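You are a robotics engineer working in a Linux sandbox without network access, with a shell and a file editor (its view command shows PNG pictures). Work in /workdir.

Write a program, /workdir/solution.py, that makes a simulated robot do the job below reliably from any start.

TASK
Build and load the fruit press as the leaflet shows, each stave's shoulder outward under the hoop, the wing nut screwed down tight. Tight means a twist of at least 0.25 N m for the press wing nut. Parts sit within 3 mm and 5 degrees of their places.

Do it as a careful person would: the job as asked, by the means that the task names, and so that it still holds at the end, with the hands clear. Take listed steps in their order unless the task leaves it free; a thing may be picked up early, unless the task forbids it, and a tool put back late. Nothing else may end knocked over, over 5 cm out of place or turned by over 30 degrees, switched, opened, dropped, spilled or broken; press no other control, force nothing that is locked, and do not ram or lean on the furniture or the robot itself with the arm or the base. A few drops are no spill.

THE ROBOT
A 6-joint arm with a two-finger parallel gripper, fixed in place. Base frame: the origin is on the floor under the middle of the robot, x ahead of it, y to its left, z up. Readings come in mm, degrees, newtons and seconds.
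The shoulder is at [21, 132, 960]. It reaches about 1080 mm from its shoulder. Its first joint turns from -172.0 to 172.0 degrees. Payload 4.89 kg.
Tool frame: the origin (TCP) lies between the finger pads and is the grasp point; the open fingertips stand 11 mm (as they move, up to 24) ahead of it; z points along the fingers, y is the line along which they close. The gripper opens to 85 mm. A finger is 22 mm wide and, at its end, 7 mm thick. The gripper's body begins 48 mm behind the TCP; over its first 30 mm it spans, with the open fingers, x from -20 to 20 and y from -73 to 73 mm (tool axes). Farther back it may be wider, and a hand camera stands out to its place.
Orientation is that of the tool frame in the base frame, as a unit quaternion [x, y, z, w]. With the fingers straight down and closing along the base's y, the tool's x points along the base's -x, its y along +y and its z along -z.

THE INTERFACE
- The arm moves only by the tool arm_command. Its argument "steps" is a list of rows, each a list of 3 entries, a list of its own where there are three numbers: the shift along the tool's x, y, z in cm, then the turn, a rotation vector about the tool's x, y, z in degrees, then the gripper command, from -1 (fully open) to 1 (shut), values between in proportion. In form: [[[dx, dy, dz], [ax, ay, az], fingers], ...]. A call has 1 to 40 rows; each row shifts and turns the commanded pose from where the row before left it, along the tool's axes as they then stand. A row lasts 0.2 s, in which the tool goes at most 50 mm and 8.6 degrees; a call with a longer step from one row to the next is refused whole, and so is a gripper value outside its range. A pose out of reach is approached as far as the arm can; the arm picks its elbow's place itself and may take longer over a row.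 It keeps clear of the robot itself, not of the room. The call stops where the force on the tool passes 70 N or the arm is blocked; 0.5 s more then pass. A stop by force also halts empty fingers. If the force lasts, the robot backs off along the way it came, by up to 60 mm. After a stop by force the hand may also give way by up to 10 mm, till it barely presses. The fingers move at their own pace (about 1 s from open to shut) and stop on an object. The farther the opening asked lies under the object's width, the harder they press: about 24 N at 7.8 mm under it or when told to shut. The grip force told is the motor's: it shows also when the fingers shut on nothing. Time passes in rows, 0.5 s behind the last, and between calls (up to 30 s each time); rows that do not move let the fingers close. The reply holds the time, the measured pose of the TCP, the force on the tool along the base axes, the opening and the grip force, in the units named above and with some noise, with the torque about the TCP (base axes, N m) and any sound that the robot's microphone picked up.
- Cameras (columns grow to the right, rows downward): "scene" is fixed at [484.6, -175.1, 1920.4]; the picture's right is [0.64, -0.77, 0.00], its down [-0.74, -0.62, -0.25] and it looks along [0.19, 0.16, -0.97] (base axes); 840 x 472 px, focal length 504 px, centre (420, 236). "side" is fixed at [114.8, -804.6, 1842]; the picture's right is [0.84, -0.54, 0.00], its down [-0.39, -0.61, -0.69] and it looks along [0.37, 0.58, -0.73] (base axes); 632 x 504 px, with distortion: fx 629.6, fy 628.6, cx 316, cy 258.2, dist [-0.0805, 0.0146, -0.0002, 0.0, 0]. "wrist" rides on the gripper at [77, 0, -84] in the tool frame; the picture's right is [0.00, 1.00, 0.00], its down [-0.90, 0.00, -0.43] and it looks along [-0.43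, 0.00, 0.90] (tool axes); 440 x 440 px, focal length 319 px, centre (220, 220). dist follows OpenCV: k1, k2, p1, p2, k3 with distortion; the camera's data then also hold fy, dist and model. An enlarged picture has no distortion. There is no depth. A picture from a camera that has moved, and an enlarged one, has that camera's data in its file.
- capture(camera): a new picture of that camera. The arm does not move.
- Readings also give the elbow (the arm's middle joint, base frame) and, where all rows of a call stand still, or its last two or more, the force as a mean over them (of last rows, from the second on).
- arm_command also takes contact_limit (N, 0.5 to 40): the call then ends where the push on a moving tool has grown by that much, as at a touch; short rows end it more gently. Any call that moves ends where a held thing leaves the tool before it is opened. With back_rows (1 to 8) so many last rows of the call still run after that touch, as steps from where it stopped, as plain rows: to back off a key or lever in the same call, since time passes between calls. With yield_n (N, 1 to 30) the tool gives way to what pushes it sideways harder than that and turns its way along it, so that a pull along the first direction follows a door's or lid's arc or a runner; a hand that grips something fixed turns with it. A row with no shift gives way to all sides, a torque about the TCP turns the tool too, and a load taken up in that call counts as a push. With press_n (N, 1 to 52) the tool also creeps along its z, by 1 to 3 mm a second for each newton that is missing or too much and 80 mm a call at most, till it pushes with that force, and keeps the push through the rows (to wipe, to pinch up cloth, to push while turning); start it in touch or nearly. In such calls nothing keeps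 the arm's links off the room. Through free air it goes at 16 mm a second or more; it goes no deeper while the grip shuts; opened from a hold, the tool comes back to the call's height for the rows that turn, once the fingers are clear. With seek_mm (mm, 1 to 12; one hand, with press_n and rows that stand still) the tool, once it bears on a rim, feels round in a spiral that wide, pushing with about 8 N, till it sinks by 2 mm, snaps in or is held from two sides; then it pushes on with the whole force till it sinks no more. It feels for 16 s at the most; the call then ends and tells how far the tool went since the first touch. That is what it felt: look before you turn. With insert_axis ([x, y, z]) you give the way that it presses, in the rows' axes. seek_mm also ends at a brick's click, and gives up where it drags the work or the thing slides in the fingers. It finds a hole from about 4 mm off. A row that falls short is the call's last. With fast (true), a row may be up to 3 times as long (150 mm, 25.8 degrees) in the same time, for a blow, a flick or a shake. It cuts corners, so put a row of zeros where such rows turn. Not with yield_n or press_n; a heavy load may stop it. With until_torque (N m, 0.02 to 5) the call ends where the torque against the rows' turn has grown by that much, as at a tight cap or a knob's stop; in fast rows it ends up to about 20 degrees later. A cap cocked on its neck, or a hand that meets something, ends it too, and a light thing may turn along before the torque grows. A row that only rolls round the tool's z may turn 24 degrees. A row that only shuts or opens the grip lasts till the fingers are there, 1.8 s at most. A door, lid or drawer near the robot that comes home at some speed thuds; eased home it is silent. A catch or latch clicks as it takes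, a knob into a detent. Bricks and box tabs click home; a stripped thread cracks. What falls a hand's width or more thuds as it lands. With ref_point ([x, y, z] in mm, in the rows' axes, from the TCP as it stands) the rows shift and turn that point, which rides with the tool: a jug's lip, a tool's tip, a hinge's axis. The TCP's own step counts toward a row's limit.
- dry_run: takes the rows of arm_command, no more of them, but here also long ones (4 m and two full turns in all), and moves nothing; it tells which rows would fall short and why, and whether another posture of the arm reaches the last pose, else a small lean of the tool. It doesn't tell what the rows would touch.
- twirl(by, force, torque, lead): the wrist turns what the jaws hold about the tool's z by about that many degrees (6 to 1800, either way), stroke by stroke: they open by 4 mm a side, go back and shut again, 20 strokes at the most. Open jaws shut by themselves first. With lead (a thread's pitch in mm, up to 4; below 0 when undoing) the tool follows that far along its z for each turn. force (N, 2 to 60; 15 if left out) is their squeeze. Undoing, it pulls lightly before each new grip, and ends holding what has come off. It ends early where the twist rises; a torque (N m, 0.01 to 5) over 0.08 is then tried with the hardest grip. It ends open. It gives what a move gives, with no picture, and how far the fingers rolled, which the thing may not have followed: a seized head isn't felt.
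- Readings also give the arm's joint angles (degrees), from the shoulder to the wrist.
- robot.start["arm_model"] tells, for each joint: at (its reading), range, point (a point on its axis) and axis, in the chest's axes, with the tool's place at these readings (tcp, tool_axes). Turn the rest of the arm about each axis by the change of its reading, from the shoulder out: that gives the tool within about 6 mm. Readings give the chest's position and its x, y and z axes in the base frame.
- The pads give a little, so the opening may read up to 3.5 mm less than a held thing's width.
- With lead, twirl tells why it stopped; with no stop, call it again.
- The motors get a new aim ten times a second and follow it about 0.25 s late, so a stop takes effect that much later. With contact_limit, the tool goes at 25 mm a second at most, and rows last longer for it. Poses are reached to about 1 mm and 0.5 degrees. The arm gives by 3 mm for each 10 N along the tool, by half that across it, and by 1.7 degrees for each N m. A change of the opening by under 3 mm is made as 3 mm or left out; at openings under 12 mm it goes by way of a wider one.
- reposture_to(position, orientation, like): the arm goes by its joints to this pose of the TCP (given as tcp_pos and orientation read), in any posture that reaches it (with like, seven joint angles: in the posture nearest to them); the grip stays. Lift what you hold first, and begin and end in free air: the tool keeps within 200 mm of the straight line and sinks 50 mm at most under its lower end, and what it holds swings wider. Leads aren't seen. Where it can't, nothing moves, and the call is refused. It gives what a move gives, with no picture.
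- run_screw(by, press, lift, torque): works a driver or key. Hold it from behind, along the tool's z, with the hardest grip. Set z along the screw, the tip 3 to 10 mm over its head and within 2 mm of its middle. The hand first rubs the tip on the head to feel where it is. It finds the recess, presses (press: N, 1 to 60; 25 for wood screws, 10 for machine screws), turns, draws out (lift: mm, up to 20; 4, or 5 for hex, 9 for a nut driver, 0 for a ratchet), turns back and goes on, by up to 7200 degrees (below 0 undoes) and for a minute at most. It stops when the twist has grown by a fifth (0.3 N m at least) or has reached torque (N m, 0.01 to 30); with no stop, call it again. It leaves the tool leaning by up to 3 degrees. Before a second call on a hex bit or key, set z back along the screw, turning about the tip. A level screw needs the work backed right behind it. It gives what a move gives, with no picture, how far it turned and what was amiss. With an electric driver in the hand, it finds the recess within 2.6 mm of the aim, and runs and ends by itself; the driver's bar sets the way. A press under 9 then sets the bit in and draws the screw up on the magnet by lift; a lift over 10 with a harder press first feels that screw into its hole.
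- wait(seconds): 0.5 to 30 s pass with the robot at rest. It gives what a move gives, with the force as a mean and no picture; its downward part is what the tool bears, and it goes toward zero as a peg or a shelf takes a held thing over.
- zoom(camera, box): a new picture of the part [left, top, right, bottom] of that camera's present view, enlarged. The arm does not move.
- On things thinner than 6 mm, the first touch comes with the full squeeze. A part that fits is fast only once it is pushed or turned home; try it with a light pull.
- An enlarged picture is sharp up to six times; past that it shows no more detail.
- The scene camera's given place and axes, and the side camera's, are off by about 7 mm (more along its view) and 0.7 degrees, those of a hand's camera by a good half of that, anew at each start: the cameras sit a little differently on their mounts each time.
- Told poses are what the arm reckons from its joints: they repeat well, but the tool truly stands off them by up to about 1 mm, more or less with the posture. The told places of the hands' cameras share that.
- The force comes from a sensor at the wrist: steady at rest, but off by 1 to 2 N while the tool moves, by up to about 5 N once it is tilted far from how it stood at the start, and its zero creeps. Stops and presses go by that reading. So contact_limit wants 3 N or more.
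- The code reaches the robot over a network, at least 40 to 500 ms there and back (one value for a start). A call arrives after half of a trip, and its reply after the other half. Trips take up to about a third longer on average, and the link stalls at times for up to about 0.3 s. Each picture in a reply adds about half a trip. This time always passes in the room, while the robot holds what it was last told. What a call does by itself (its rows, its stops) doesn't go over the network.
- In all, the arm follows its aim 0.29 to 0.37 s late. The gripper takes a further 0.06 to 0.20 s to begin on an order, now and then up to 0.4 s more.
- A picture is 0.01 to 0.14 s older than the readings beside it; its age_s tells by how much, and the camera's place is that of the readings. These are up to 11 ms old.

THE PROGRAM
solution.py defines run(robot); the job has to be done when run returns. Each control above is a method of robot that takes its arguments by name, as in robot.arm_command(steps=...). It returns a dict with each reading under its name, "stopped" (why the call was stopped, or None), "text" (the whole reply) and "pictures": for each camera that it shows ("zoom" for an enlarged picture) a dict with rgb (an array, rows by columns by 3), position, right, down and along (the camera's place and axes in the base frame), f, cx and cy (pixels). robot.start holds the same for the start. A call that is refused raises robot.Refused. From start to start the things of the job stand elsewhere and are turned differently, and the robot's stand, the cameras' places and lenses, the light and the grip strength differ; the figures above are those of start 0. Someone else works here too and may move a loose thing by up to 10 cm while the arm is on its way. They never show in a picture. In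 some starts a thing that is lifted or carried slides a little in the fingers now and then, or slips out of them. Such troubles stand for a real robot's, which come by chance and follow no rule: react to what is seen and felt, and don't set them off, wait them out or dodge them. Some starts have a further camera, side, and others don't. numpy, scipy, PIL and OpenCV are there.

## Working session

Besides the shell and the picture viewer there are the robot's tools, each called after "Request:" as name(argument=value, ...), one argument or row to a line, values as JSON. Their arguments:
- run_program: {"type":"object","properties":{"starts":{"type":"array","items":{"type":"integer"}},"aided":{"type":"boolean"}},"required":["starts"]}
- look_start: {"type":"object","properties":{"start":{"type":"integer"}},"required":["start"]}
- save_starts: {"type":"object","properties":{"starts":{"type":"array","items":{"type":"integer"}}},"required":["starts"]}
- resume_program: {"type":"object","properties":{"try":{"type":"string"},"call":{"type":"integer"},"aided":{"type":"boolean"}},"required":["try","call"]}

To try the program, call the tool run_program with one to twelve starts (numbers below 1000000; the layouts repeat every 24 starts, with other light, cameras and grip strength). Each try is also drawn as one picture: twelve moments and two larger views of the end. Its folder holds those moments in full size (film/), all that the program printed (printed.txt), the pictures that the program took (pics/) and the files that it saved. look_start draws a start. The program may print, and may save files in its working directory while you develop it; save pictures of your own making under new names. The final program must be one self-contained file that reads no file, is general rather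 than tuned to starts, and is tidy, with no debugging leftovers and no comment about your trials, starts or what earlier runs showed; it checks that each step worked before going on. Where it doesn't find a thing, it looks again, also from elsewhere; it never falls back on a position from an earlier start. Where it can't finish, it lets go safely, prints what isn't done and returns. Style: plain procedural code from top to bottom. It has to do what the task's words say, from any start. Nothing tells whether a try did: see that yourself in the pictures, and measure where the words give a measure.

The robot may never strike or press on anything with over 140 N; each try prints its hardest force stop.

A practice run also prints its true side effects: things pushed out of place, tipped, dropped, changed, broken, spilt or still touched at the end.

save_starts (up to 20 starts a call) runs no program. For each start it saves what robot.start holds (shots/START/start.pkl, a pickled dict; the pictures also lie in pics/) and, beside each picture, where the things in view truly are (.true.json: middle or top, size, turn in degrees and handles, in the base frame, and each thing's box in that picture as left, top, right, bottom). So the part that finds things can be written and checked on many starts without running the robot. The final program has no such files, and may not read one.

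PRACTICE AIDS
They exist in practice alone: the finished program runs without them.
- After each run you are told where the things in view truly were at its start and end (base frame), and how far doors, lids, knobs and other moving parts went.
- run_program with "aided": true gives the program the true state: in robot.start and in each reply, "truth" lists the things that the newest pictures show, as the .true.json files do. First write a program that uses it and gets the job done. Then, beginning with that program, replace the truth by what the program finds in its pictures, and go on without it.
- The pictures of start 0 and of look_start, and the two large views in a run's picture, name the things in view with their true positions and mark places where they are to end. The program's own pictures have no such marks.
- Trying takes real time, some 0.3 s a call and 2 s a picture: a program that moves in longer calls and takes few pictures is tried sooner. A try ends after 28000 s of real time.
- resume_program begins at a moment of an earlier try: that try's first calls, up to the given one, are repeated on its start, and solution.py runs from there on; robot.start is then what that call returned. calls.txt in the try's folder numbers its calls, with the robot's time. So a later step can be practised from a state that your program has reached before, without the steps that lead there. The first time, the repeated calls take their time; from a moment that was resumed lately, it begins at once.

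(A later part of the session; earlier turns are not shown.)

```bash
cd /workdir; cat src/i_steps.py
```

```text
# ---------------------------------------------------------------- taking and setting down

def holding(job):
    """Whether the fingers still hold the thing as they took it."""
    if job["held"] and abs(job["width"] - job["held"]["width"]) > max(4.0, job["held"]["width"] / 4):
        job["held"] = None
    return job["held"] is not None


def held_pose(job):
    return job["tool"] @ inverse(job["held"]["grip"])


def borne_out(job, thing, view, least):
    """False where a picture shows the place that a thing should be in, but not the thing."""
    cover(job["things"], [view], thing)
    found = best_fit(thing["kind"], [thing["pose"]], [view], (2, 2, 1, 1, 1, 3), (3, 2, 1))
    return found["sights"] < 0.12 or found["score"] > least


def find_swing(job, start, view, pads):
    """Looks how far the held thing has swung round between the pads, so that it can be put down safely."""
    swung = [dict(start, pose=pads @ pose(pitch=angle) @ inverse(pads) @ start["pose"]) for angle in range(-84, 85, 7)]
    for thing in swung:
        fit(thing, [view], (1, 0.02, 4, 4, 4, 4), (16, 11, 8, 5, 3, 2), about=pads)
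        judge(thing, [view])
    best = max(swung, key=lambda thing: thing["score"] * min(thing["sights"], 0.3))
    if best["score"] > 0.5:
        job["held"]["grip"] = inverse(best["pose"]) @ job["tool"]


def measure_held(job, pushed=False):
    """Looks by its ends how far the held thing has sunk, drooped or been pushed round.

    False where that doesn't fit the picture, unless the thing has often been put back already.
    """
    start = {"kind": job["held"]["kind"], "pose": held_pose(job)}
    view = take_view(job, middle_of(start), SHAPES[start["kind"]]["radius"] + 15)
    points, normals, image = silhouette_edges(start, view)
    ends = (abs(normals[:, 1]) > 0.4) & in_sight(view, points)
    points, normals = apply(inverse(start["pose"]), points[ends]), normals[ends]
    pads, up = job["tool"] @ pose((0, 0, fingertip(job["width"]) - 8)), way_out(job["tool"])
    pads[:3, 0], pads[:3, 2] = np.cross(up, pads[:3, 1]), -up
    lever, scale = apply(inverse(pads), middle_of(start))[0], scale_at(view, middle_of(start))
    sag, droop = (0.3, 3.0) if pushed else (3.0, -np.copysign(3.0, lever) if abs(lever) > 8 else 0.02)
    slack = 3.0 if start["kind"] != "stave" else 0.8 if pushed else 1.8

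    def edges(thing, _):
        return apply(thing["pose"], points), normals, image

    def match(thing):
        falls = find_edges(view, *edges(thing, view), slack * scale, max(2.0, 0.6 * scale))[1]
        return np.mean(np.minimum(falls / 0.15, 1))

    best, most = start, max(0.4, match(start) + 0.2) if len(points) > 3 else 1.0
    for down, about in ((0, 0), (2, 0), (4, 0), (0, 2), (2, 2), (0, -2 if pushed else 4)) if most < 1 else ():
        thing = dict(start, pose=pads @ pose((0, 0, down * sag), pitch=about * droop) @ inverse(pads) @ start["pose"])
        fit(thing, [view], (0.02, 0.02, sag, 0.02, abs(droop), 0.02), (4, 2.5, 1.5, 1), edges, about=pads)
        if match(thing) > most and (middle_of(thing) - middle_of(start)) @ up < 4:
            best, most = thing, match(thing) + 0.05
    job["held"]["grip"] = inverse(best["pose"]) @ job["tool"]
    if borne_out(job, best, view, 0.62 if best["kind"] == "hoop" and in_press(job, best) else 0.45):
        return True
    find_swing(job, start, view, pads)
    return job["held"]["moves"] > 3


def trimmed(job, goal, point):
    """The goal, shifted by as much as a point that rides with the tool lags behind its aim."""
    return shifted(goal, (apply(job["aim"], point) - apply(job["tool"], point)).clip(-2, 2))


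def still_there(job, thing, least):
    """Whether a new picture bears out a thing's pose. Of one thing, that is doubted only once."""
    if thing.get("doubted") or borne_out(job, thing, take_view(job), least):
        return True
    thing["doubted"] = True
    return False


def take(job, thing, plan):
    """Grips a thing, with a look before and after. False where it wasn't there, or isn't in the fingers as planned."""
    tool = plan["tool"]
    job["opening"] = plan["opening"]
    if not (travel(job, column(job, tool, [80])[0]) and still_there(job, thing, thing["score"] / 2)):
        return False
    move(job, column(job, tool, (55, 35)), step=20)
    down = move(job, [trimmed(job, tool, ORIGIN)], step=5, contact_limit=5)
    depth = points_of(thing)[:, 2].max() - lowest_finger(job["tool"], job["width"])
    if down or depth > 4.5 and norm(job["tool"][:3, 3] - tool[:3, 3]) < 8 and move(job, column(job, job["aim"], [0.5])):
        set_grip(job, 0)
        miss = np.r_[(inverse(tool) @ job["tool"])[:3, 3], turn_between(tool, job["tool"])] * (1, 0, 1, 0, 1, 0)
        grip = nudged(plan["grip"], miss)
        if abs(job["width"] - plan["width"]) < 4:
            thing["pose"] = job["tool"] @ inverse(grip)
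            if still_there(job, thing, min(0.45, 0.6 * thing["score"])):
                job["held"] = dict(plan, grip=grip, moves=thing.get("moves", 0) + 1)
                forget(job, thing)
                return True
        set_grip(job, plan["opening"])
    thing["missed"] = [*thing.get("missed", ()), tool[:3, 3]]
    move(job, column(job, job["aim"], (20, 50, 80)), step=20)
    return False


def let_go(job):
    """Opens the fingers a little and draws the hand up; gives the thing as it was left."""
    thing = {"kind": job["held"]["kind"], "pose": held_pose(job), "moves": job["held"]["moves"], "score": 0.5}
    set_grip(job, min(FULLY_OPEN, job["width"] + RELEASE))
    job["held"] = None
    job["things"].append(thing)
    move(job, column(job, job["aim"], (8, 20, 40, 70, 100)), step=20)
    return thing


def let_tip(job):
    """Loosens the grip on a tilted thing and draws the hand back low, so that the upper finger tips it upright."""
    place = apply(held_pose(job), SHAPES[job["held"]["kind"]]["middle"])
    set_grip(job, job["width"] + RELEASE - 1)
    job["held"] = None
    low = shifted(job["aim"], -np.clip(lowest_finger(job["tool"], job["width"]) - job["table"] - 2, 0, 5) * UP)
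    back = way_back(low)
    move(job, [shifted(low, 0.1 * back), shifted(low, 0.45 * back), shifted(low, back + 10 * UP)], step=2.5)
    move(job, [shifted(job["aim"], 100 * UP)], step=20)
    inspect(job, place, (-80, 0, 80), 300)


def lower(job, goal, entry):
    """Lowers the held thing till it bears. True where that is on the goal, and not on the rim of its entry."""
    tool = goal @ job["held"]["grip"]
    foot = inverse(job["held"]["grip"])[:3, 3]
    over = max(entry + 4, held_pose(job)[2, 3] - goal[2, 3] - 3)
    if move(job, [trimmed(job, shifted(tool, over * UP), foot)], step=5, contact_limit=TOUCH):
        tool = trimmed(job, tool, foot)
        move(job, [shifted(tool, (entry + 3) * UP), shifted(tool, -15 * UP)], step=2, contact_limit=TOUCH)
    return holding(job) and held_pose(job)[2, 3] - goal[2, 3] < (9.0 if entry != THREAD_LEAD_IN else 3.5)


def waiting_pose(job, goal):
    """Where the held thing is measured before it goes in: over its goal, or a stave out where its foot shows."""
    frame = shifted(goal["pose"], (goal["entry"] + 12) * UP + goal["door"])
    tool = frame @ job["held"]["grip"]
    rise = lowest_safe(job, tool, 4, obstacles(job)) - tool[2, 3] if norm(goal["door"]) else 0
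    return shifted(frame, max(0, rise) * UP)


def bring_over(job, goal):
    """Carries the held thing to where it waits for a goal and measures it. False where it is lost or can't go in.

    A hoop that has swung down on the way is levelled by leaning the hand, and measured anew.
    """
    for _ in range(5 if job["held"]["kind"] == "hoop" else 3):
        arrived = carry(job, waiting_pose(job, goal))
        if holding(job) and not arrived:
            move(job, column(job, job["aim"], [15]), step=10)
        if not holding(job):
            break
        if measure_held(job, not arrived) or "place" not in goal:
            if arrived:
                return True
        elif job["held"]["kind"] != "hoop" or room_to_set(job, goal, job["held"], obstacles(job, *placed(job))) <= 0:
            break
    return False


def set_down(job, goal):
    """Carries the held thing to a goal and feels for its seat there. False where it finds none or is lost."""
    frame = goal["pose"]
    if norm(held_pose(job)[:3, 3] - frame[:3, 3]) < 6 and norm(turn_between(held_pose(job), frame)) < 8:
        move(job, [shifted(job["aim"], 4 * UP)])
        return holding(job) and lower(job, frame, 0.0)
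    for ahead, aside in FEELERS if bring_over(job, goal) else ():
        if goal["threaded"] and lean_of(frame @ job["held"]["grip"]) > 3:
            break
        along = np.cross((frame @ job["held"]["grip"])[:3, 1], UP)
        if lower(job, shifted(frame, ahead * along + aside * np.cross(UP, along)), goal["entry"]):
            return True
        if holding(job):
            back = waiting_pose(job, goal) @ job["held"]["grip"]
            raised = shifted(job["aim"], max(5, back[2, 3] - job["aim"][2, 3]) * UP)
            move(job, [raised, shifted(back, (raised[2, 3] - back[2, 3]) * UP)], step=10)
        if not holding(job) or not measure_held(job, True) and "place" in goal:
            break
    return False


def lower_blind(job):
    """Lowers the hand straight down till what it holds bears on something."""
    move(job, [shifted(job["aim"], (job["table"] + 10 - job["aim"][2, 3]) * UP)], step=5, contact_limit=4)


def put_aside(job):
    """Sets the held thing on a free spot of the table, as upright as it can; or else lets it go where it bears."""
    held, points = job["held"], obstacles(job)
    thing = {"kind": held["kind"], "pose": held_pose(job)}
    attitudes = [pose(), *(tipping_attitude(held, lean) for lean in (55, 40, 20, 0)),
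                 laid_flat(job, thing["kind"], thing["pose"])]
    spots = (spot for attitude in attitudes if attitude is not None for spot in free_spots(job, thing, attitude))
    spot = next((spot for spot in spots if room_to_set(job, spot, held, points) > 8), None)
    if not (spot and set_down(job, spot)) and holding(job):
        lower_blind(job)
    return let_go(job) if holding(job) else None


def drag(job, thing, tool, shift):
    """Presses the shut fingers on a fallen thing, draws it over the table and looks for it anew."""
    job["opening"] = 0
    travel(job, column(job, tool, [60])[0])
    move(job, column(job, tool, [20]), step=20)
    if not move(job, [shifted(tool, -12 * UP)], step=3, contact_limit=TOUCH):
        move(job, [job["aim"]] * 4 + [shifted(job["aim"], shift)], step=3, press_n=6)
        job["aim"] = job["tool"]
        move(job, [shifted(job["aim"], 8 * UP + 12 * shift / norm(shift))], step=5)
    move(job, column(job, job["aim"], (20, 50, 80)), step=20)
    thing["pose"] = shifted(thing["pose"], shift)
    inspect(job, middle_of(thing), (-80, 0, 80), 300)


def lie_in_basket(job, block):
    """How far from the spindle a block lies, the way toward that, and how far it is turned from a lower block."""
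    across = apply(inverse(block["pose"]), job["press"][:3, 3])[1]
    inward = np.copysign(1, across) * direction(heading(block["pose"][:3, 1]))
    return abs(across), inward, wrapped(heading(inward) - heading(job["press"][:3, 0]), 180)


def lies_awry(job, thing):
    """Whether a thing is a block that lies flat on the boards, too far out or too askew for the fingers."""
    distance, _, skew = lie_in_basket(job, thing)
    return (thing["kind"] == "block" and in_press(job, thing) and stands(thing) and (distance > 22.5 or abs(skew) > 9)
            and thing["pose"][2, 3] - job["press"][2, 3] < SHOULDER + 3 and not lying_over(job, thing))


def push_in(job, block):
    """Straddles the spindle with open fingers, pushes a block up to it with one of them and turns it into line."""
    distance, inward, skew = lie_in_basket(job, block)
    place = np.r_[job["press"][:2, 3], block["pose"][2, 3] + 16 + fingertip(FULLY_OPEN)] + 0.6 * inward
    tool = min((tool_pose(place, heading(inward) + side) for side in (-90, 90)),
               key=lambda tool: abs(wrapped(posture(job["arm"], tool)["roll"] + skew / 2)))
    job["opening"] = FULLY_OPEN
    travel(job, column(job, tool, [60])[0])
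    move(job, column(job, tool, [25]), step=20)
    if move(job, [trimmed(job, tool, ORIGIN)], step=3, contact_limit=5):
        job["opening"], pressed = 72, shifted(job["aim"], 6 * inward)
        move(job, [pressed, pressed] + round_spindle(job, pressed, skew), step=3, contact_limit=10)
        set_grip(job, 75.5)
        block["pose"] = round_spindle(job, shifted(block["pose"], (distance - 18.7) * inward), skew)[-1]
    move(job, column(job, job["aim"], (20, 50, 80)), step=20)


def look_for_fallen(job, grip):
    """Looks for a part that has slipped out of a grip, and whether it has upset the press."""
    below, lost = np.r_[job["tool"][:2, 3], job["table"] + 45], job["tool"] @ inverse(grip["grip"])
    if job["width"] > 3:
        lower_blind(job)
        set_grip(job, min(FULLY_OPEN, job["width"] + RELEASE))
    move(job, column(job, job["aim"], (20, 60, 100)), step=20)
    inspect(job, below, (-80, 0, 80), 330)
    if norm(below - job["press"][:3, 3]) < 150:
        check_press(job)
    if short_of(job, [grip["kind"]]):
        survey(job)
    for thing in job["things"]:
        if thing["kind"] == grip["kind"] and is_loose(thing):
            name_top(thing, lost)


def carry_out(job, thing, plan):
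    """Takes a thing to the plan's goal and checks it there."""
    if not take(job, thing, plan):
        if thing["score"] < 0.55:
            look_anew(job, thing)
        return
    if not in_press(job, thing) and not (thing["kind"] == "stave" and stands(thing)):
        slide_out(job)
    goal = plan["goal"]
    seated = goal["threaded"] and on_spindle(job, thing) or set_down(job, goal)
    if not seated or goal["threaded"] and not start_nut(job):
        if not (holding(job) and put_aside(job)):
            look_for_fallen(job, plan)
        elif "place" in goal:
            check_press(job)
    elif goal["threaded"]:
        job["tight"] = screw_down(job)
        job["things"].append(dict(thing, place=goal["place"], pose=goal["pose"]))
    elif goal["tilted"]:
        let_tip(job)
    else:
        thing = let_go(job)
        if "place" in goal:
            thing.update(place=goal["place"], goal=goal["pose"], pose=goal["pose"])
            check_place(job, thing)


# ---------------------------------------------------------------- checking the press

def near_enough(thing, limit, angle=4.5):
    """Whether a part lies on its goal, to within a distance and an angle."""
    error = middle_of(thing) - apply(thing["goal"], SHAPES[thing["kind"]]["middle"])
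    return norm(error[:2]) < limit and error[2] < 4 and norm(turn_between(thing["goal"], thing["pose"])) < angle


def fit_in_place(thing, views, fresh):
    """The pose near its goal that the views bear out best for a part. A stave may lean, or stand high if it is new."""
    name, goal = thing["kind"], thing["goal"]
    spread = STACKED if name != "stave" else POCKETED if fresh else SEATED
    found = best_fit(name, [goal], views, spread, (4, 3, 2, 1.5, 1))
    if name == "stave" and found["score"] < 0.75:
        leaning = best_fit(name, [goal @ pose(pitch=lean) for lean in (-6, -3, 3, 6)], views, SEATED, (2, 1.5, 1))
        return leaning if leaning["score"] > found["score"] + 0.1 else found
    if name not in ("stave", "hoop") and found["sights"] >= 0.5 and found["score"] < (0.75 if fresh else 0.5):
        guesses = [goal @ pose((x, y, 0), yaw) for x in (-5, 5) for y in (-5, 5) for yaw in (-12, 0, 12)]
        return max(found, best_fit(name, guesses, views, STACKED, (7, 5, 3, 2, 1.5, 1)), key=score_of)
    return found


def in_place(job, thing, views, fresh):
    """Checks that the views show a part at its goal, or it counts as loose; an earlier one must be clearly off."""
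    cover(job["things"], views, thing)
    name, slack = thing["kind"], thing.get("slack", 0)
    found = dict(fit_in_place(thing, views, fresh), goal=thing["goal"])
    if fresh:
        limit = 2.6 if name in ("stave", "hoop") or thing["moves"] > 3 else 2.3 if name == "block" else 1.8
        least, angle = (0.2, 4.5) if name == "hoop" else (0.5, 3.5)
        there = found["score"] > least and near_enough(found, limit + slack, angle)
    else:
        there = near_enough(found, 2.8 + slack) if found["score"] > 0.6 else found["score"] > 0.25 or name == "stave"
    if not there and found["sights"] >= (0.5 if fresh else 1.0):
        thing.update(found, left=thing.pop("place"))


def placed(job):
    """The parts in their places, in the order of the leaflet."""
    return [thing for step in STEPS for thing in job["things"] if thing.get("place", [None])[0] == step]


def check_parts(job, views, fresh):
    """Checks the parts that have just gone in, and those others that the views show."""
    for thing in placed(job)[::-1]:
        in_place(job, thing, views, any(thing is other for other in fresh))


def check_place(job, thing):
    """Looks at a part that has just been set in the press; at the staves, once they all stand."""
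    if thing["kind"] != "stave":
        check_parts(job, press_views(job, middle_of(thing)[2] - job["press"][2, 3], (-50, 50)), [thing])
    elif thing["place"][0] not in steps_to_do(job):
        check_press(job)


def check_press(job):
    """Looks from all round whether the parts are still in their places, above all those of the latest step."""
    views, parts = inspect_press(job), placed(job)
    check_parts(job, views, [thing for thing in parts if thing["place"][0] == parts[-1]["place"][0]])


# ---------------------------------------------------------------- the wing nut

def round_spindle(job, tool, angle):
    """Poses that take the tool round the spindle by an angle, clockwise as seen from above."""
    parts = np.linspace(0, angle, int(abs(angle) / 4.7) + 2)[1:]
    return [job["press"] @ pose(yaw=-part) @ inverse(job["press"]) @ tool for part in parts]


def stroke(job):
    """Presses on the nut and turns it as far as the wrist goes. False where the twist rises first."""
    angle = STROKE_END - posture(job["arm"], job["tool"])["roll"]
    return move(job, round_spindle(job, job["aim"], angle), press_n=6, until_torque=0.15)


def start_nut(job):
    """Turns the held nut on to the thread, and tries with a light pull whether it has caught."""
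    for _ in range(3):
        if not stroke(job) and holding(job):
            move(job, round_spindle(job, job["aim"], STROKE_START - posture(job["arm"], job["tool"])["roll"]))
        move(job, [shifted(job["aim"], 3 * UP)])
        if not move(job, [shifted(job["aim"], 25 * UP)], step=1, contact_limit=8):
            return holding(job)
        if not (holding(job) and set_down(job, job["held"]["goal"])):
            break
    return False


def grip_anew(job):
    """Lets go of the nut, turns back over its wings by half a turn and grips it again."""
    tool = tool_pose((*job["press"][:2, 3], job["tool"][2, 3]), heading(job["tool"][:3, 0]))
    set_grip(job, job["held"]["width"] + 10)
    job["aim"] = job["tool"]
    raised = shifted(job["aim"], 28 * UP)
    move(job, [raised, raised, round_spindle(job, raised, -90)[-1], shifted(tool, 28 * UP)], step=15)
    move(job, [trimmed(job, tool, ORIGIN)], step=5, contact_limit=TOUCH)
    set_grip(job, 0)


def tighten(job):
    """Turns on degree by degree till the nut bears the twist wanted."""
    for _ in range(20):
        move(job, round_spindle(job, job["aim"], 1.0))
        if job["twist"] > TIGHT:
            return True
    return False


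def screw_down(job):
    """Screws the started nut down on the blocks, tightens it and lets go. False where it isn't tight."""
    top, tight = job["tool"][2, 3], False
    for _ in range(24):
        if posture(job["arm"], job["tool"])["roll"] > STROKE_END - 90:
            grip_anew(job)
        tight = holding(job) and not stroke(job) and tighten(job)
        if tight or not holding(job):
            break
    down = top - job["tool"][2, 3]
    set_grip(job, job["width"] + 14)
    job["held"], job["aim"] = None, job["tool"]
    move(job, column(job, job["aim"], (10, 30, 60)), step=20)
    return tight and down > 6


# ---------------------------------------------------------------- the leaflet's steps

def filled(job, step):
    """The numbers of a step's places that hold their part."""
    return [thing["place"][1] for thing in placed(job) if thing["place"][0] == step]


def steps_to_do(job):
    return [step for step, (_, _, places) in STEPS.items() if len(filled(job, step)) < len(places)]


def built_over(job):
    """The parts in their places that belong to steps after the first one that is still to do."""
    steps = list(STEPS)
    return [thing for thing in placed(job) if steps.index(thing["place"][0]) > steps.index(steps_to_do(job)[0])]


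def open_goals(job, step):
    """The goals for the places of a step that are still empty."""
    name, entry, places = STEPS[step]
    done, goals = filled(job, step), []
    for index, place in enumerate(places):
        if index in done:
            continue
        frame, turns = job["press"] @ pose(*place), [0]
        goal = make_goal(frame, 0.5, entry=entry, place=(step, index))
        if name == "stave":
            before, after = ((index + side) % len(places) in done for side in (-1, 1))
            goal.update(cost=1.5 - 0.7 * (before or after), facing=0.4 * (before - after) * frame[:3, 1],
                        door=30 * frame[:3, 0])
        elif name == "wing nut":
            tool = frame @ tool_pose(ORIGIN)
            turn = posture(job["arm"], tool)["roll"] - STROKE_START
            turns = [turn, turn + 180]
            goal.update(cost=5, facing=-5 * (pose(yaw=turn) @ tool)[:3, 0], threaded=True)
        elif name in ("hoop", "block"):
            turns = [0, 180]
            goal.update(door=70 * UP * (name == "hoop"))
        goals += [dict(goal, pose=frame @ pose(yaw=turn)) for turn in turns]
    return goals


def plan_aside(job, thing, *ignored):
    """A plan that stands a thing on a free spot, or else lays it there on its side."""
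    plan = plan_move(job, thing, free_spots(job, thing, pose()), *ignored)
    if plan or stands(thing):
        return plan
    attitude = pose(roll=NUT_ON_SIDE) if thing["pose"][2, 2] < -0.9 else laid_flat(job, thing["kind"], thing["pose"])
    spots = free_spots(job, thing, attitude)
    for spot in spots:
        spot["cost"] += 4 * spot["pose"][:3, 2] @ direction(heading(spot["pose"][:3, 3])) + 4
    return plan_righting(job, thing, *ignored) or plan_move(job, thing, spots, *ignored)


def movable(job, thing):
    """The other parts that may be moved for a thing's sake."""
    return [other for other in [*filter(is_loose, job["things"]), *built_over(job)] if other is not thing]


def lying_over(job, thing, goal=None):
    """The uppermost movable part that lies on a thing in the press, or in its place at a goal; or None."""
    level = goal["pose"][2, 3] if goal else middle_of(thing)[2] + 5
    outline_points = KDTree(points_of(dict(thing, pose=goal["pose"]) if goal else thing)[:, :2])
    above = [other for other in movable(job, thing) if in_press(job, other) and middle_of(other)[2] > level
             and np.sum(outline_points.query(points_of(other)[:, :2])[0] < 1.5) > 8]
    return max(above, key=lambda other: middle_of(other)[2], default=None)


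def in_the_way(job, plan, others):
    """Those of the others that leave the hand no room to carry out a plan."""
    return [other for other in others if room_to_take(job, plan, points_of(other))[0] <= ROOM_TO_TAKE
            or room_to_set(job, plan["goal"], plan, points_of(other)) <= LEAST_GAP]


def make_way(job, thing, goals, depth=0):
    """A thing to set aside, with its plan: the one that can't be put in as it stands, or one in its way."""
    if upper := lying_over(job, thing):
        return make_way(job, upper, [], depth)
    others = movable(job, thing)
    wish = plan_move(job, thing, goals, *others)
    crowded = wish and any(room_to_set(job, wish["goal"], wish, points_of(other)) <= LEAST_GAP for other in others)
    if not (crowded or wish and thing.get("moves", 0) > 1) and (plan := plan_aside(job, thing)):
        return thing, plan
    if in_press(job, thing):
        others += [other for other in placed(job) if other["place"][0] == steps_to_do(job)[0] and other is not thing]
    wish = wish or plan_aside(job, thing, *others)
    for other in in_the_way(job, wish, others) if wish and depth < 2 else ():
        if study(job, other) and (found := make_way(job, other, [], depth + 1))[1]:
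            return found
    return thing, None


def free_up(job, thing, goals):
    """Rights a thing that can't be put in as it lies, moves it into the open, or clears the way to it."""
    moved, plan = make_way(job, thing, goals)
    if plan:
        carry_out(job, moved, plan)
    elif is_known(job, thing) and not in_press(job, thing) and (plan := plan_drag(job, thing)):
        drag(job, thing, *plan)


def clear_round_press(job):
    """Sets aside those parts that the hand could not take once the basket stands."""
    basket = np.vstack([apply(job["press"] @ pose(*place), SHAPES[name]["surface"])
                        for name, _, places in list(STEPS.values())[:4] for place in places])

    def hemmed_in(thing):
        return (thing["kind"] in ("block", "wing nut") and norm(middle_of(thing) - job["press"][:3, 3]) < 200
                and all(room_to_take(job, grip, basket)[0] <= 5 for grip in grips_for(job, thing) if grip["cost"] < 3))

    for _ in range(6):
        thing = next(filter(hemmed_in, job["things"]), None)
        if thing and study(job, thing):
            free_up(job, thing, [])


def next_part(job, name):
    """The loose part of a kind to take next: the uppermost in the press, else the nearest that gave no trouble."""
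    def order(thing):
        if in_press(job, thing):
            return 0, -middle_of(thing)[2]
        return 1 + thing.get("tries", 0), norm(middle_of(thing) - job["press"][:3, 3])

    return min((thing for thing in job["things"] if thing["kind"] == name and is_loose(thing)), key=order, default=None)


def work_on(job, step, thing):
    """Makes one try at putting a part in a place of a step, or at clearing the way for that."""
    goals = open_goals(job, step) if thing["pose"][2, 2] > 0.95 else []
    for goal in goals:
        goal["cost"] += norm(goal["pose"][:3, 3] - thing["pose"][:3, 3]) / (5 if in_press(job, thing) else 200)
    free = sorted((goal for goal in goals if not lying_over(job, thing, goal)), key=lambda goal: goal["cost"])
    plan = not lying_over(job, thing) and plan_move(job, thing, free)
    vacant = "left" in thing and all(other["place"] != thing["left"] for other in placed(job))
    thing["tries"] = thing.get("tries", 0) + 1
    hard = built_over(job) or not plan or thing["tries"] > 3
    if lies_awry(job, thing) and thing["tries"] % 3 == 1:
        push_in(job, thing)
    elif vacant and hard and near_enough(thing, 2.8 if thing["tries"] < 6 else 3.6):
        thing.update(place=thing["left"], slack=1.0)
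    elif plan:
        carry_out(job, thing, plan)
    elif goals and not free and not in_press(job, thing):
        free_up(job, lying_over(job, thing, goals[0]), [])
    elif thing["tries"] > 1 or next_part(job, thing["kind"]) is thing:
        free_up(job, thing, free)
    plain_to_see = in_press(job, thing) and thing["score"] > 0.6
    if is_known(job, thing) and is_loose(thing) and thing["tries"] > 3 and not plain_to_see:
        look_anew(job, thing)


def build(job):
    """Keeps working on the first step that has an empty place, till none is left or one won't come right."""
    tries, surveys = Counter(), Counter()
    while steps := steps_to_do(job):
        step, (name, _, places) = steps[0], STEPS[steps[0]]
        if tries[step] > 20 + 5 * len(places) or surveys[step] > 5:
            return
        if name == "stave" and not tries[step]:
            clear_round_press(job)
        tries[step] += 1
        thing = next_part(job, name)
        if not thing:
            surveys[step] += 1
            survey(job, (0, 40, -40)[surveys[step] % 3])
            inspect_press(job)
        elif study(job, thing):
            work_on(job, step, thing)


def run(robot):
    job = {"robot": robot, "arm": measure_arm(robot.start), "frame": np.eye(4), "opening": FULLY_OPEN,
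           "cast": np.zeros(2), "things": [], "held": None, "tight": False, "chance": np.random.default_rng(0)}
    take_reading(job, robot.start)
    job["aim"] = job["tool"]
    try:
        if find_press(job):
            survey(job)
            if short_of(job, GRIPS):
                survey(job, 40)
            build(job)
    except robot.Refused as refusal:
        print("The robot refused a call:", refusal)
        job["aim"] = job["tool"]
    if job["held"]:
        lower_blind(job)
        let_go(job)
    move(job, column(job, job["aim"], [80]))
    undone = steps_to_do(job) + ([] if job["tight"] else ["tightening the nut"])
    print("Not done: " + ", ".join(undone) + "." if undone else "The press is built and loaded, and its nut is tight.")
```

```bash
cd /workdir; cat build.sh; cat dev/load.py; cat dev/pathshow.py; sed -n 1,200p src/a_head.py
```

```text
#!/bin/bash
cd /workdir; if [ "$1" = final ]; then cat src/*.py > solution.py; else cat src/*.py dev/tail.py $@ > solution.py; fi
python -c "import ast;ast.parse(open('solution.py').read())" && python -m pyflakes solution.py 2>/dev/null; wc -l solution.py
import sys,glob,pickle,os,time
import numpy as np
np.set_printoptions(suppress=True,precision=2,linewidth=170)
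sys.path.insert(0,'/workdir/dev')
from vm import vm
def source(names='abcdefghijk'):
    return ''.join(open(f).read() for f in sorted(glob.glob('/workdir/src/*.py')) if os.path.basename(f)[0] in names)
def views(d): return [dict(pickle.load(open(f,'rb')),name=f) for f in sorted(glob.glob(str(d)+'/v*.pkl'))]
import cv2
def truth_things(V,G):
    T={}
    for v in V:
        for t in v['truth'] or []: T[(t['name'],tuple(t['centre']))]=t
    o=[]
    for t in T.values():
        k={'oak stave':'stave','pulp bundle':'pulp bundle','half-moon board':'board','press block':'block'}[t['name']]
        o.append({'kind':k,'pose':G['pose']((t['centre'][0],t['centre'][1],t['foot_top_z'][0]),t['yaw'])})
    return o
def overlay(v,things,G,k=2,gain=1.2):
    im=cv2.resize(np.clip(v['rgb']*gain,0,255).astype(np.uint8),None,fx=k,fy=k,interpolation=cv2.INTER_CUBIC)
    for t in things:
        if np.abs(G['project'](v,G['middle_of'](t))-220).max()>400: continue
        P,N=G['outline'](t,v)
        for u in G['project'](v,P): cv2.circle(im,tuple(np.round(((u+.5)*k-.5)*16).astype(int).tolist()),14,(0,255,0),-1,cv2.LINE_AA,4)
    return im
PAL={'table':(128,128,128),'dark':(0,0,0),'white':(255,255,255),'red':(255,0,0),'pale':(255,255,120),'oak':(0,200,0),'brown':(0,80,255)}
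def labels(v):
    im=sum(v['colours'][k][...,None]*np.array(c) for k,c in PAL.items())
    return (im*(.4+.6*v['clear'][...,None])+(1-v['clear'][...,None])*np.array([60,0,60])).clip(0,255).astype(np.uint8)
def start(s,G):
    cal=pickle.load(open('/workdir/dev/cal.pkl','rb')); V=views('/workdir/data/%d'%s)
    X=np.vstack([G['log_colours'](v['rgb'])[60:280].reshape(-1,3)[::7,:2] for v in V[5:10]]); w=np.median(X,0)
    for r in(.1,.05,.03): w=np.median(X[np.linalg.norm(X-w,axis=1)<r],0)
    job={'mount':cal[s][0],'cast':w,'base':cal[s][1],'table':cal[s][1][2,3]}
    for v in V: G['prepare_view'](job,v)
    return job,V
def rect(v,G,o,ex,ey,xr,yr,res,grid=10,gain=1.2):
    xs=np.arange(xr[0],xr[1],res); ys=np.arange(yr[1],yr[0],-res); X,Y=np.meshgrid(xs,ys)
    P=np.array(o,float)+X[...,None]*np.array(ex,float)+Y[...,None]*np.array(ey,float)
    u=G['project'](v,P).astype(np.float32)
    im=cv2.remap(v['rgb'],u[...,0],u[...,1],cv2.INTER_CUBIC)
    im=np.clip(im*float(gain),0,255).astype(np.uint8); ov=im.copy()
    for x in np.arange(np.ceil(xr[0]/grid)*grid,xr[1],grid):
        i=int(round((x-xr[0])/res)); cv2.line(ov,(i,0),(i,9999),(0,255,0),1); cv2.putText(im,'%g'%x,(i+1,12),0,.35,(255,255,0))
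    for y in np.arange(np.ceil(yr[0]/grid)*grid,yr[1],grid):
        i=int(round((yr[1]-y)/res)); cv2.line(ov,(0,i),(9999,i),(0,255,0),1); cv2.putText(im,'%g'%y,(1,i-2),0,.35,(255,255,0))
    return cv2.addWeighted(im,.8,ov,.2,0)
def show(ims,cols=9,out='/workdir/m0.png'):
    rows=[ims[i:i+cols] for i in range(0,len(ims),cols)]; o=[]
    for r in rows:
        h=max(i.shape[0] for i in r); o.append(np.hstack([np.pad(i,((0,h-i.shape[0]),(0,4),(0,0))) for i in r]))
    w=max(i.shape[1] for i in o)
    cv2.imwrite(out,np.vstack([np.pad(i,((0,4),(0,w-i.shape[1]),(0,0))) for i in o])[...,::-1])
def old_views(d,names,G,tool_from=True):
    o={}
    for n in names:
        p=pickle.load(open('/workdir/runs/%s/%s.pkl'%(d,n),'rb')); v=G['make_view'](p,None,85)
        v['tool']=v['told']@np.linalg.inv(G['camera_pose'](np.eye(4))); o[n]=v
    return o
from load import *
exec(source())
for f in sys.argv[1:]:
    job,goal=pickle.load(open(f,'rb')); out=[]
    def move(job,path,**k): out.extend(path); job['aim']=path[-1]; return True
    carry(job,goal); h=job['held']; k=SHAPES[h['kind']]; print(f,h['kind'])
    for t in out[::2]:
        p=t@inverse(h['grip']); m=apply(p,k['middle'])
        print('  ',m[:2].round(),'up %.0f'%(apply(p,k['corners'])[:,2].min()-job['table']),'edge %.0f'%-(job['edges'][:,:2]@m[:2]+job['edges'][:,2]).max(),'yaw %.0f'%heading(p[:3,0]))
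"""Builds and loads the fruit press in the order of its leaflet.

The wrist camera surveys the table and is calibrated on the press base. Every part is
then looked at again, gripped, measured in the hand, set down by touch and checked.
Lengths are in mm and angles in degrees; a pose is a 4 x 4 matrix in the robot's base frame,
turned so that x points at the table.
"""
import itertools
from collections import Counter

import cv2
import numpy as np
from scipy import ndimage
from scipy.spatial import ConvexHull, KDTree
from scipy.spatial.transform import Rotation

ORIGIN = np.zeros(3)
UP = np.array([0.0, 0.0, 1.0])

# The press. Its frame lies on the basket floor, at the spindle, with x along the rib.
FLOOR_OVER_TABLE = 42.0
POCKET_DEPTH = 16.0
SPINDLE_TOP = 136.0
SHOULDER = 78.0
THREAD_LEAD_IN = 5.0

# The leaflet's steps: the kind of part, how deep it sinks in, and each place and turn in the press's frame.
STEPS = {
    "the pulp bundles": ("pulp bundle", POCKET_DEPTH, [((0, 29.5, 0), 90), ((0, -29.5, 0), 270)]),
    "the boards": ("board", 0, [((0, 31, 62), 90), ((0, -31, 62), 270)]),
    "the staves": ("stave", POCKET_DEPTH, [((64 * np.cos(np.radians(yaw)), 64 * np.sin(np.radians(yaw)), 0), yaw)
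                                           for yaw in range(18, 360, 36)]),
    "the hoop": ("hoop", 25, [((0, 0, SHOULDER), 90)]),
    "the lower blocks": ("block", 0, [((21, 0, 76), 90), ((-21, 0, 76), 90)]),
    "the upper blocks": ("block", 0, [((0, 21, 98), 0), ((0, -21, 98), 0)]),
    "the wing nut": ("wing nut", THREAD_LEAD_IN, [((0, 0, SPINDLE_TOP - THREAD_LEAD_IN), 0)]),
}

# Groups of kinds: those that are never moved, that look alike, and that may stand in numbers.
FIXTURES = ("base", "spindle", "leaflet", "rack")
HALF_MOONS = ("pulp bundle", "board")
CROWD = ("pulp bundle", "stave", "block", "wing nut")

# The pitch and roll in which things may rest on the table.
UPRIGHT = [(0, 0)]
NUT_ON_SIDE = 113
LYING = {"pulp bundle": [(90, 0), (-90, 0)], "board": [(0, 0), (90, 0), (-90, 0)],
         "stave": [(90, 0), (-90, 0), (0, 90)], "wing nut": [(0, 180), (0, NUT_ON_SIDE)]}

# The arm swings to its right as far as the robot's mast, and farther with its elbow under the mast's head.
MAST_SWING, MAST_SLOPE, MAST_HEAD = 107.0, 0.14, 1330.0
# The cosines of the angles by which the wrist may fold back on the forearm, and the hand turn toward it.
MOST_FOLD, MOST_TUCK = -0.69, -0.8
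NEAREST_WRIST = 200.0  # to the shoulder

# The wrist camera in the tool frame.
CAMERA_PLACE = np.array([77.0, 0.0, -83.0])
CAMERA_AXES = np.array([[0.0, 1.0, 0.0], [-0.9027, 0.0, -0.4303], [-0.4303, 0.0, 0.9027]])
CAMERA_TILT = 25.5
CAMERA_FOCAL = 318.9
CAMERA_SIZE = 440

# How far a fit may move a pose, along and round its three axes.
MOUNT_SPREAD = (4.0, 4.0, 7.0, 0.5, 0.5, 0.5)
STANDING = (8.0, 8.0, 0.02, 0.01, 0.01, 30.0)
STACKED = (4.0, 4.0, 0.5, 0.5, 0.5, 6.0)
POCKETED = (0.3, 0.3, 6.0, 1.0, 1.0, 1.0)
SEATED = (0.3, 0.3, 0.3, 1.0, 1.0, 1.0)
TUMBLED = (15.0, 15.0, 15.0, 20.0, 20.0, 20.0)

# Colours against the table's: log(R/G), log(B/G) and the range of the log of the brightness.
COLOURS = {"table": [(0.0, 0.0, -0.42, 0.2)], "dark": [(0.02, 0.01, -9.0, -0.62)],
           "white": [(0.05, -0.05, 0.1, 9.0)], "red": [(0.58, -0.02, -9.0, 9.0)],
           "pale": [(0.11, -0.18, -0.9, 9.0), (0.18, -0.27, 0.0, 9.0)],
           "oak": [(0.28, -0.37, -9.0, 0.1)], "brown": [(0.29, -0.2, -9.0, -0.15)]}
WOODS = ("pale", "oak", "brown")
# The colours that a known thing of a colour accounts for, where that is more than its own.
ACCOUNTS_FOR = {"oak": ("oak", "brown"), "white": ("white", "pale", "red", "brown"), "steel": ("dark",)}

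CELL = 4.0  # of the grid in which things are sought
FARTHEST = 1130.0  # from the robot, for a part
FULLY_OPEN = 85.0
RELEASE = 7.0  # by which the fingers open to let go
MOST_LEAN = 60.7  # of the fingers from straight down
LEAST_GAP = 0.4  # for the hand in the press
ROOM_TO_TAKE = 2.5  # for the hand on the table
TOUCH = 6.0  # N
TIGHT = 0.4  # N m
STROKE_START, STROKE_END = -130.0, 130.0  # the last joint's angles in turning the nut
FEELERS = ((0, 0), (0, 0), (2, 0), (-2, 0), (0, 1.6), (0, -1.6))  # shifts that are tried to find a seat


# ---------------------------------------------------------------- poses

def pose_from(rotation, place=ORIGIN):
    result = np.eye(4)
    result[:3, :3], result[:3, 3] = rotation.as_matrix(), place
    return result


def pose(place=ORIGIN, yaw=0.0, pitch=0.0, roll=0.0):
    return pose_from(Rotation.from_euler("ZYX", [yaw, pitch, roll], degrees=True), place)


def tool_pose(place, yaw=0.0, lean=0.0):
    """Fingers down; yaw points away from the camera, and the fingers lean that way."""
    return pose(place, yaw, 180.0 - lean)


def inverse(frame):
    return np.linalg.inv(frame)


def apply(frame, points):
    return np.asarray(points, float) @ frame[:3, :3].T + frame[:3, 3]


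def shifted(frame, shift):
    result = frame.copy()
    result[:3, 3] += shift
    return result


def nudged(frame, change):
    """The frame moved along and turned about its own axes by six numbers."""
    return frame @ pose_from(Rotation.from_rotvec(change[3:], degrees=True), change[:3])


def turn_between(first, second):
    return Rotation.from_matrix(first[:3, :3].T @ second[:3, :3]).as_rotvec(degrees=True)


def blend(first, second, share):
    result = nudged(first, np.r_[0, 0, 0, share * turn_between(first, second)])
    return shifted(result, share * (second[:3, 3] - first[:3, 3]))


def heading(vector):
    return float(np.degrees(np.arctan2(vector[1], vector[0])))


def direction(angle):
    return np.array([np.cos(np.radians(angle)), np.sin(np.radians(angle)), 0.0])


def wrapped(angle, period=360.0):
    return (angle + period / 2) % period - period / 2


def norm(vectors):
    return np.sqrt(np.einsum("...i,...i", vectors, vectors))
```

```bash
cd /workdir/dev; cat mock.py; nproc; ls
```

```text
# planning-only dry test on saved layouts
from load import *
exec(source()); G=globals()
S={}
def move(job,path,step=45.0,turn=8.0,**o):
    stops=[job['aim']]
    for g in path:
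        a=stops[-1]; n=int(np.ceil(max(norm(g[:3,3]-a[:3,3])/step,norm(turn_between(a,g))/turn,1)))
        stops+=[blend(a,g,(k+1)/n) for k in range(n)]
    S['rows']+=len(stops)
    pts=obstacles(job,*S.get('ign',[])); w=job['width'] if job['held'] else job['opening']
    for a,b in zip(stops,stops[1:]):
        if not reachable(job['arm'],b,0): S['warn'].append('unreach %s %s'%(S['ph'],b[:3,3].round()))
        if abs(posture(job['arm'],a)['roll']-posture(job['arm'],b)['roll'])>60: S['warn'].append('rolljump %s'%S['ph'])
        for f in (blend(a,b,.5),b):
            c=clearance(job,f,w,around(pts,f[:3,3],450),job['held']); S['gap'][S['ph']]=min(S['gap'].get(S['ph'],99),c)
            if c<0.3 and S['ph']=='carry': S['warn'].append((job['held']['kind'],round(c,1),len(stops),[i for i,x in enumerate(stops) if x is b][0],(a[:3,3]-job['press'][:3,3]).round(),(b[:3,3]-job['press'][:3,3]).round(),round(norm(turn_between(a,b)))))
            if job['held'] and S['ph']=='carry':
                S['hs'].append(apply(f@inverse(job['held']['grip']),SHAPES[job['held']['kind']]['corners'])[:,2].min()-job['table'])
    job['aim']=job['tool']=stops[-1]; return True
def set_grip(job,o): job['opening']=o; job['width']=o or S['w']
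def study(job,t):
    S['ph']='look'
    for side in (-50,50): look_from(job,middle_of(t),side,280)
    return True
def take(job,thing,plan):
    tool=plan['tool']; job['opening']=plan['opening']; S['ph']='go'
    travel(job,column(job,tool,[80])[0]); job['width']=plan['opening']; S['ph']='down'; S['ign']=[thing]
    move(job,column(job,tool,(55,35))+[tool],step=20); S['w']=plan['width']; set_grip(job,0); S['ign']=[]
    job['held']=dict(plan,moves=thing.get('moves',0)+1); forget(job,thing)
    S['log'].append('%s%s'%(thing['kind'][:2],'' if 'place' in plan['goal'] else '*ASIDE*')); return True
_carry=carry
def carry(job,goal):
    S['ph']='carry'; S['hs']=[]; t=time.time(); n=S['rows']; S['tr']=0
    r=_carry(job,goal); h=np.array(S['hs']); S['log'][-1]+='(%d/%d r%d g%.0f%s)'%(np.median(h),h.max(),S['rows']-n,S['gap'].pop('carry'),' TRAVEL' if S['tr'] else ''); S['ph']='set'; return r
_travel=travel
def travel(job,g): S['tr']=1; return _travel(job,g)
def measure_held(job,*a): return True
def lower(job,goal,entry): job['aim']=job['tool']=goal@job['held']['grip']; return True
_lg=let_go
def let_go(job):
    S['ph']='leave'; r=_lg(job); return r
def check_place(job,t):
    S['ph']='look'
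    if t['kind']!='stave':
        for side in (-50,50): look_from(job,middle_of(t),side,270)
def check_press(job):
    S['ph']='look'
    for side in (-140,-45,45,140): look_from(job,apply(job['press'],70*UP),side,270)
    return True
def start_nut(job): return True
def screw_down(job):
    job['held']=None; return True
def survey(job,*a): S['log'].append('SURVEY')
st=pickle.load(open('/workdir/runs/015_start26/state_0144.pkl','rb'))
for s in [int(a) for a in sys.argv[1:]]:
    job=pickle.load(open('job%d.pkl'%s,'rb')); t0=time.time()
    job['things']=[t for t in job['things'] if t['pose'][2,2]>.99]
    job.update(arm=dict(st['arm'],front=0.),held=None,opening=85,width=85,press=job['base']@pose(42*UP)); job['aim']=job['tool']=tool_pose((600,0,1200))
    S.update(rows=0,warn=[],gap={},log=[])
    build(job); res=steps_to_do(job)
    print(s,res,'%.0fs'%(time.time()-t0),'rows',S['rows'],{k:round(float(v),1) for k,v in S['gap'].items()},S['warn'][:4],'\n   ',' '.join(S['log']),flush=True)
2
basefit.py
cal.pkl
cal0.py
carries.pkl
cfg.py
col0.py
collect.py
ed.py
ends.py
fallb.py
final_076.py
final_080.py
final_084.py
find0.py
fitlib.py
hs.py
hs2.py
hs3.py
j173_0.pkl
j173_1.pkl
j173_2.pkl
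j173_3.pkl
job24.bak
job24.pkl
job25.bak
job25.pkl
job26.bak
job26.pkl
job27.pkl
job28.pkl
job29.pkl
job30.pkl
job31.pkl
job32.pkl
job33.pkl
job34.pkl
job35.pkl
load.py
m003.npy
mock.py
pathshow.py
pm.py
r1.py
r1_new.txt
r1_old.txt
r2.py
r2_hid.txt
r2_new.txt
r2_old.txt
rep173.py
rs.py
shape0.py
shape1.py
skew.py
skew2.py
slide.py
src_bak1
src_bak10
src_bak11
src_bak12
src_bak2
src_bak3
src_bak4
src_bak5
src_bak6
src_bak7
src_bak8
src_bak9
t1.py
t10.py
t11.py
t12.py
t13.py
t14.py
t15.py
t16.py
t17.py
t18.py
t19.py
t2.py
t20.py
t21.py
t22.py
t23.py
t24.py
t25.py
t26.py
t27.py
t28.py
t29.py
t3.py
t30.py
t31.py
t32.py
t33.py
t34.py
t35.py
t36.py
t37.py
t38.py
t39.py
t4.py
t40.py
t41.py
t42.py
t43.py
t44.py
t45.py
t46.py
t47.py
t48.py
t49.py
t5.py
t50.py
t51.py
t52.py
t6.py
t7.py
t8.py
t9.py
tail.py
tl.py
tr.py
vm.py
why.py
x_boards.py
x_drag.py
x_drop.py
x_drop2.py
x_dry.py
x_hand.py
x_hoop.py
x_hoop2.py
x_mast.py
x_nut.py
x_path.py
x_res.py
x_right.py
x_skew.py
x_tip.py
x_tip2.py
```

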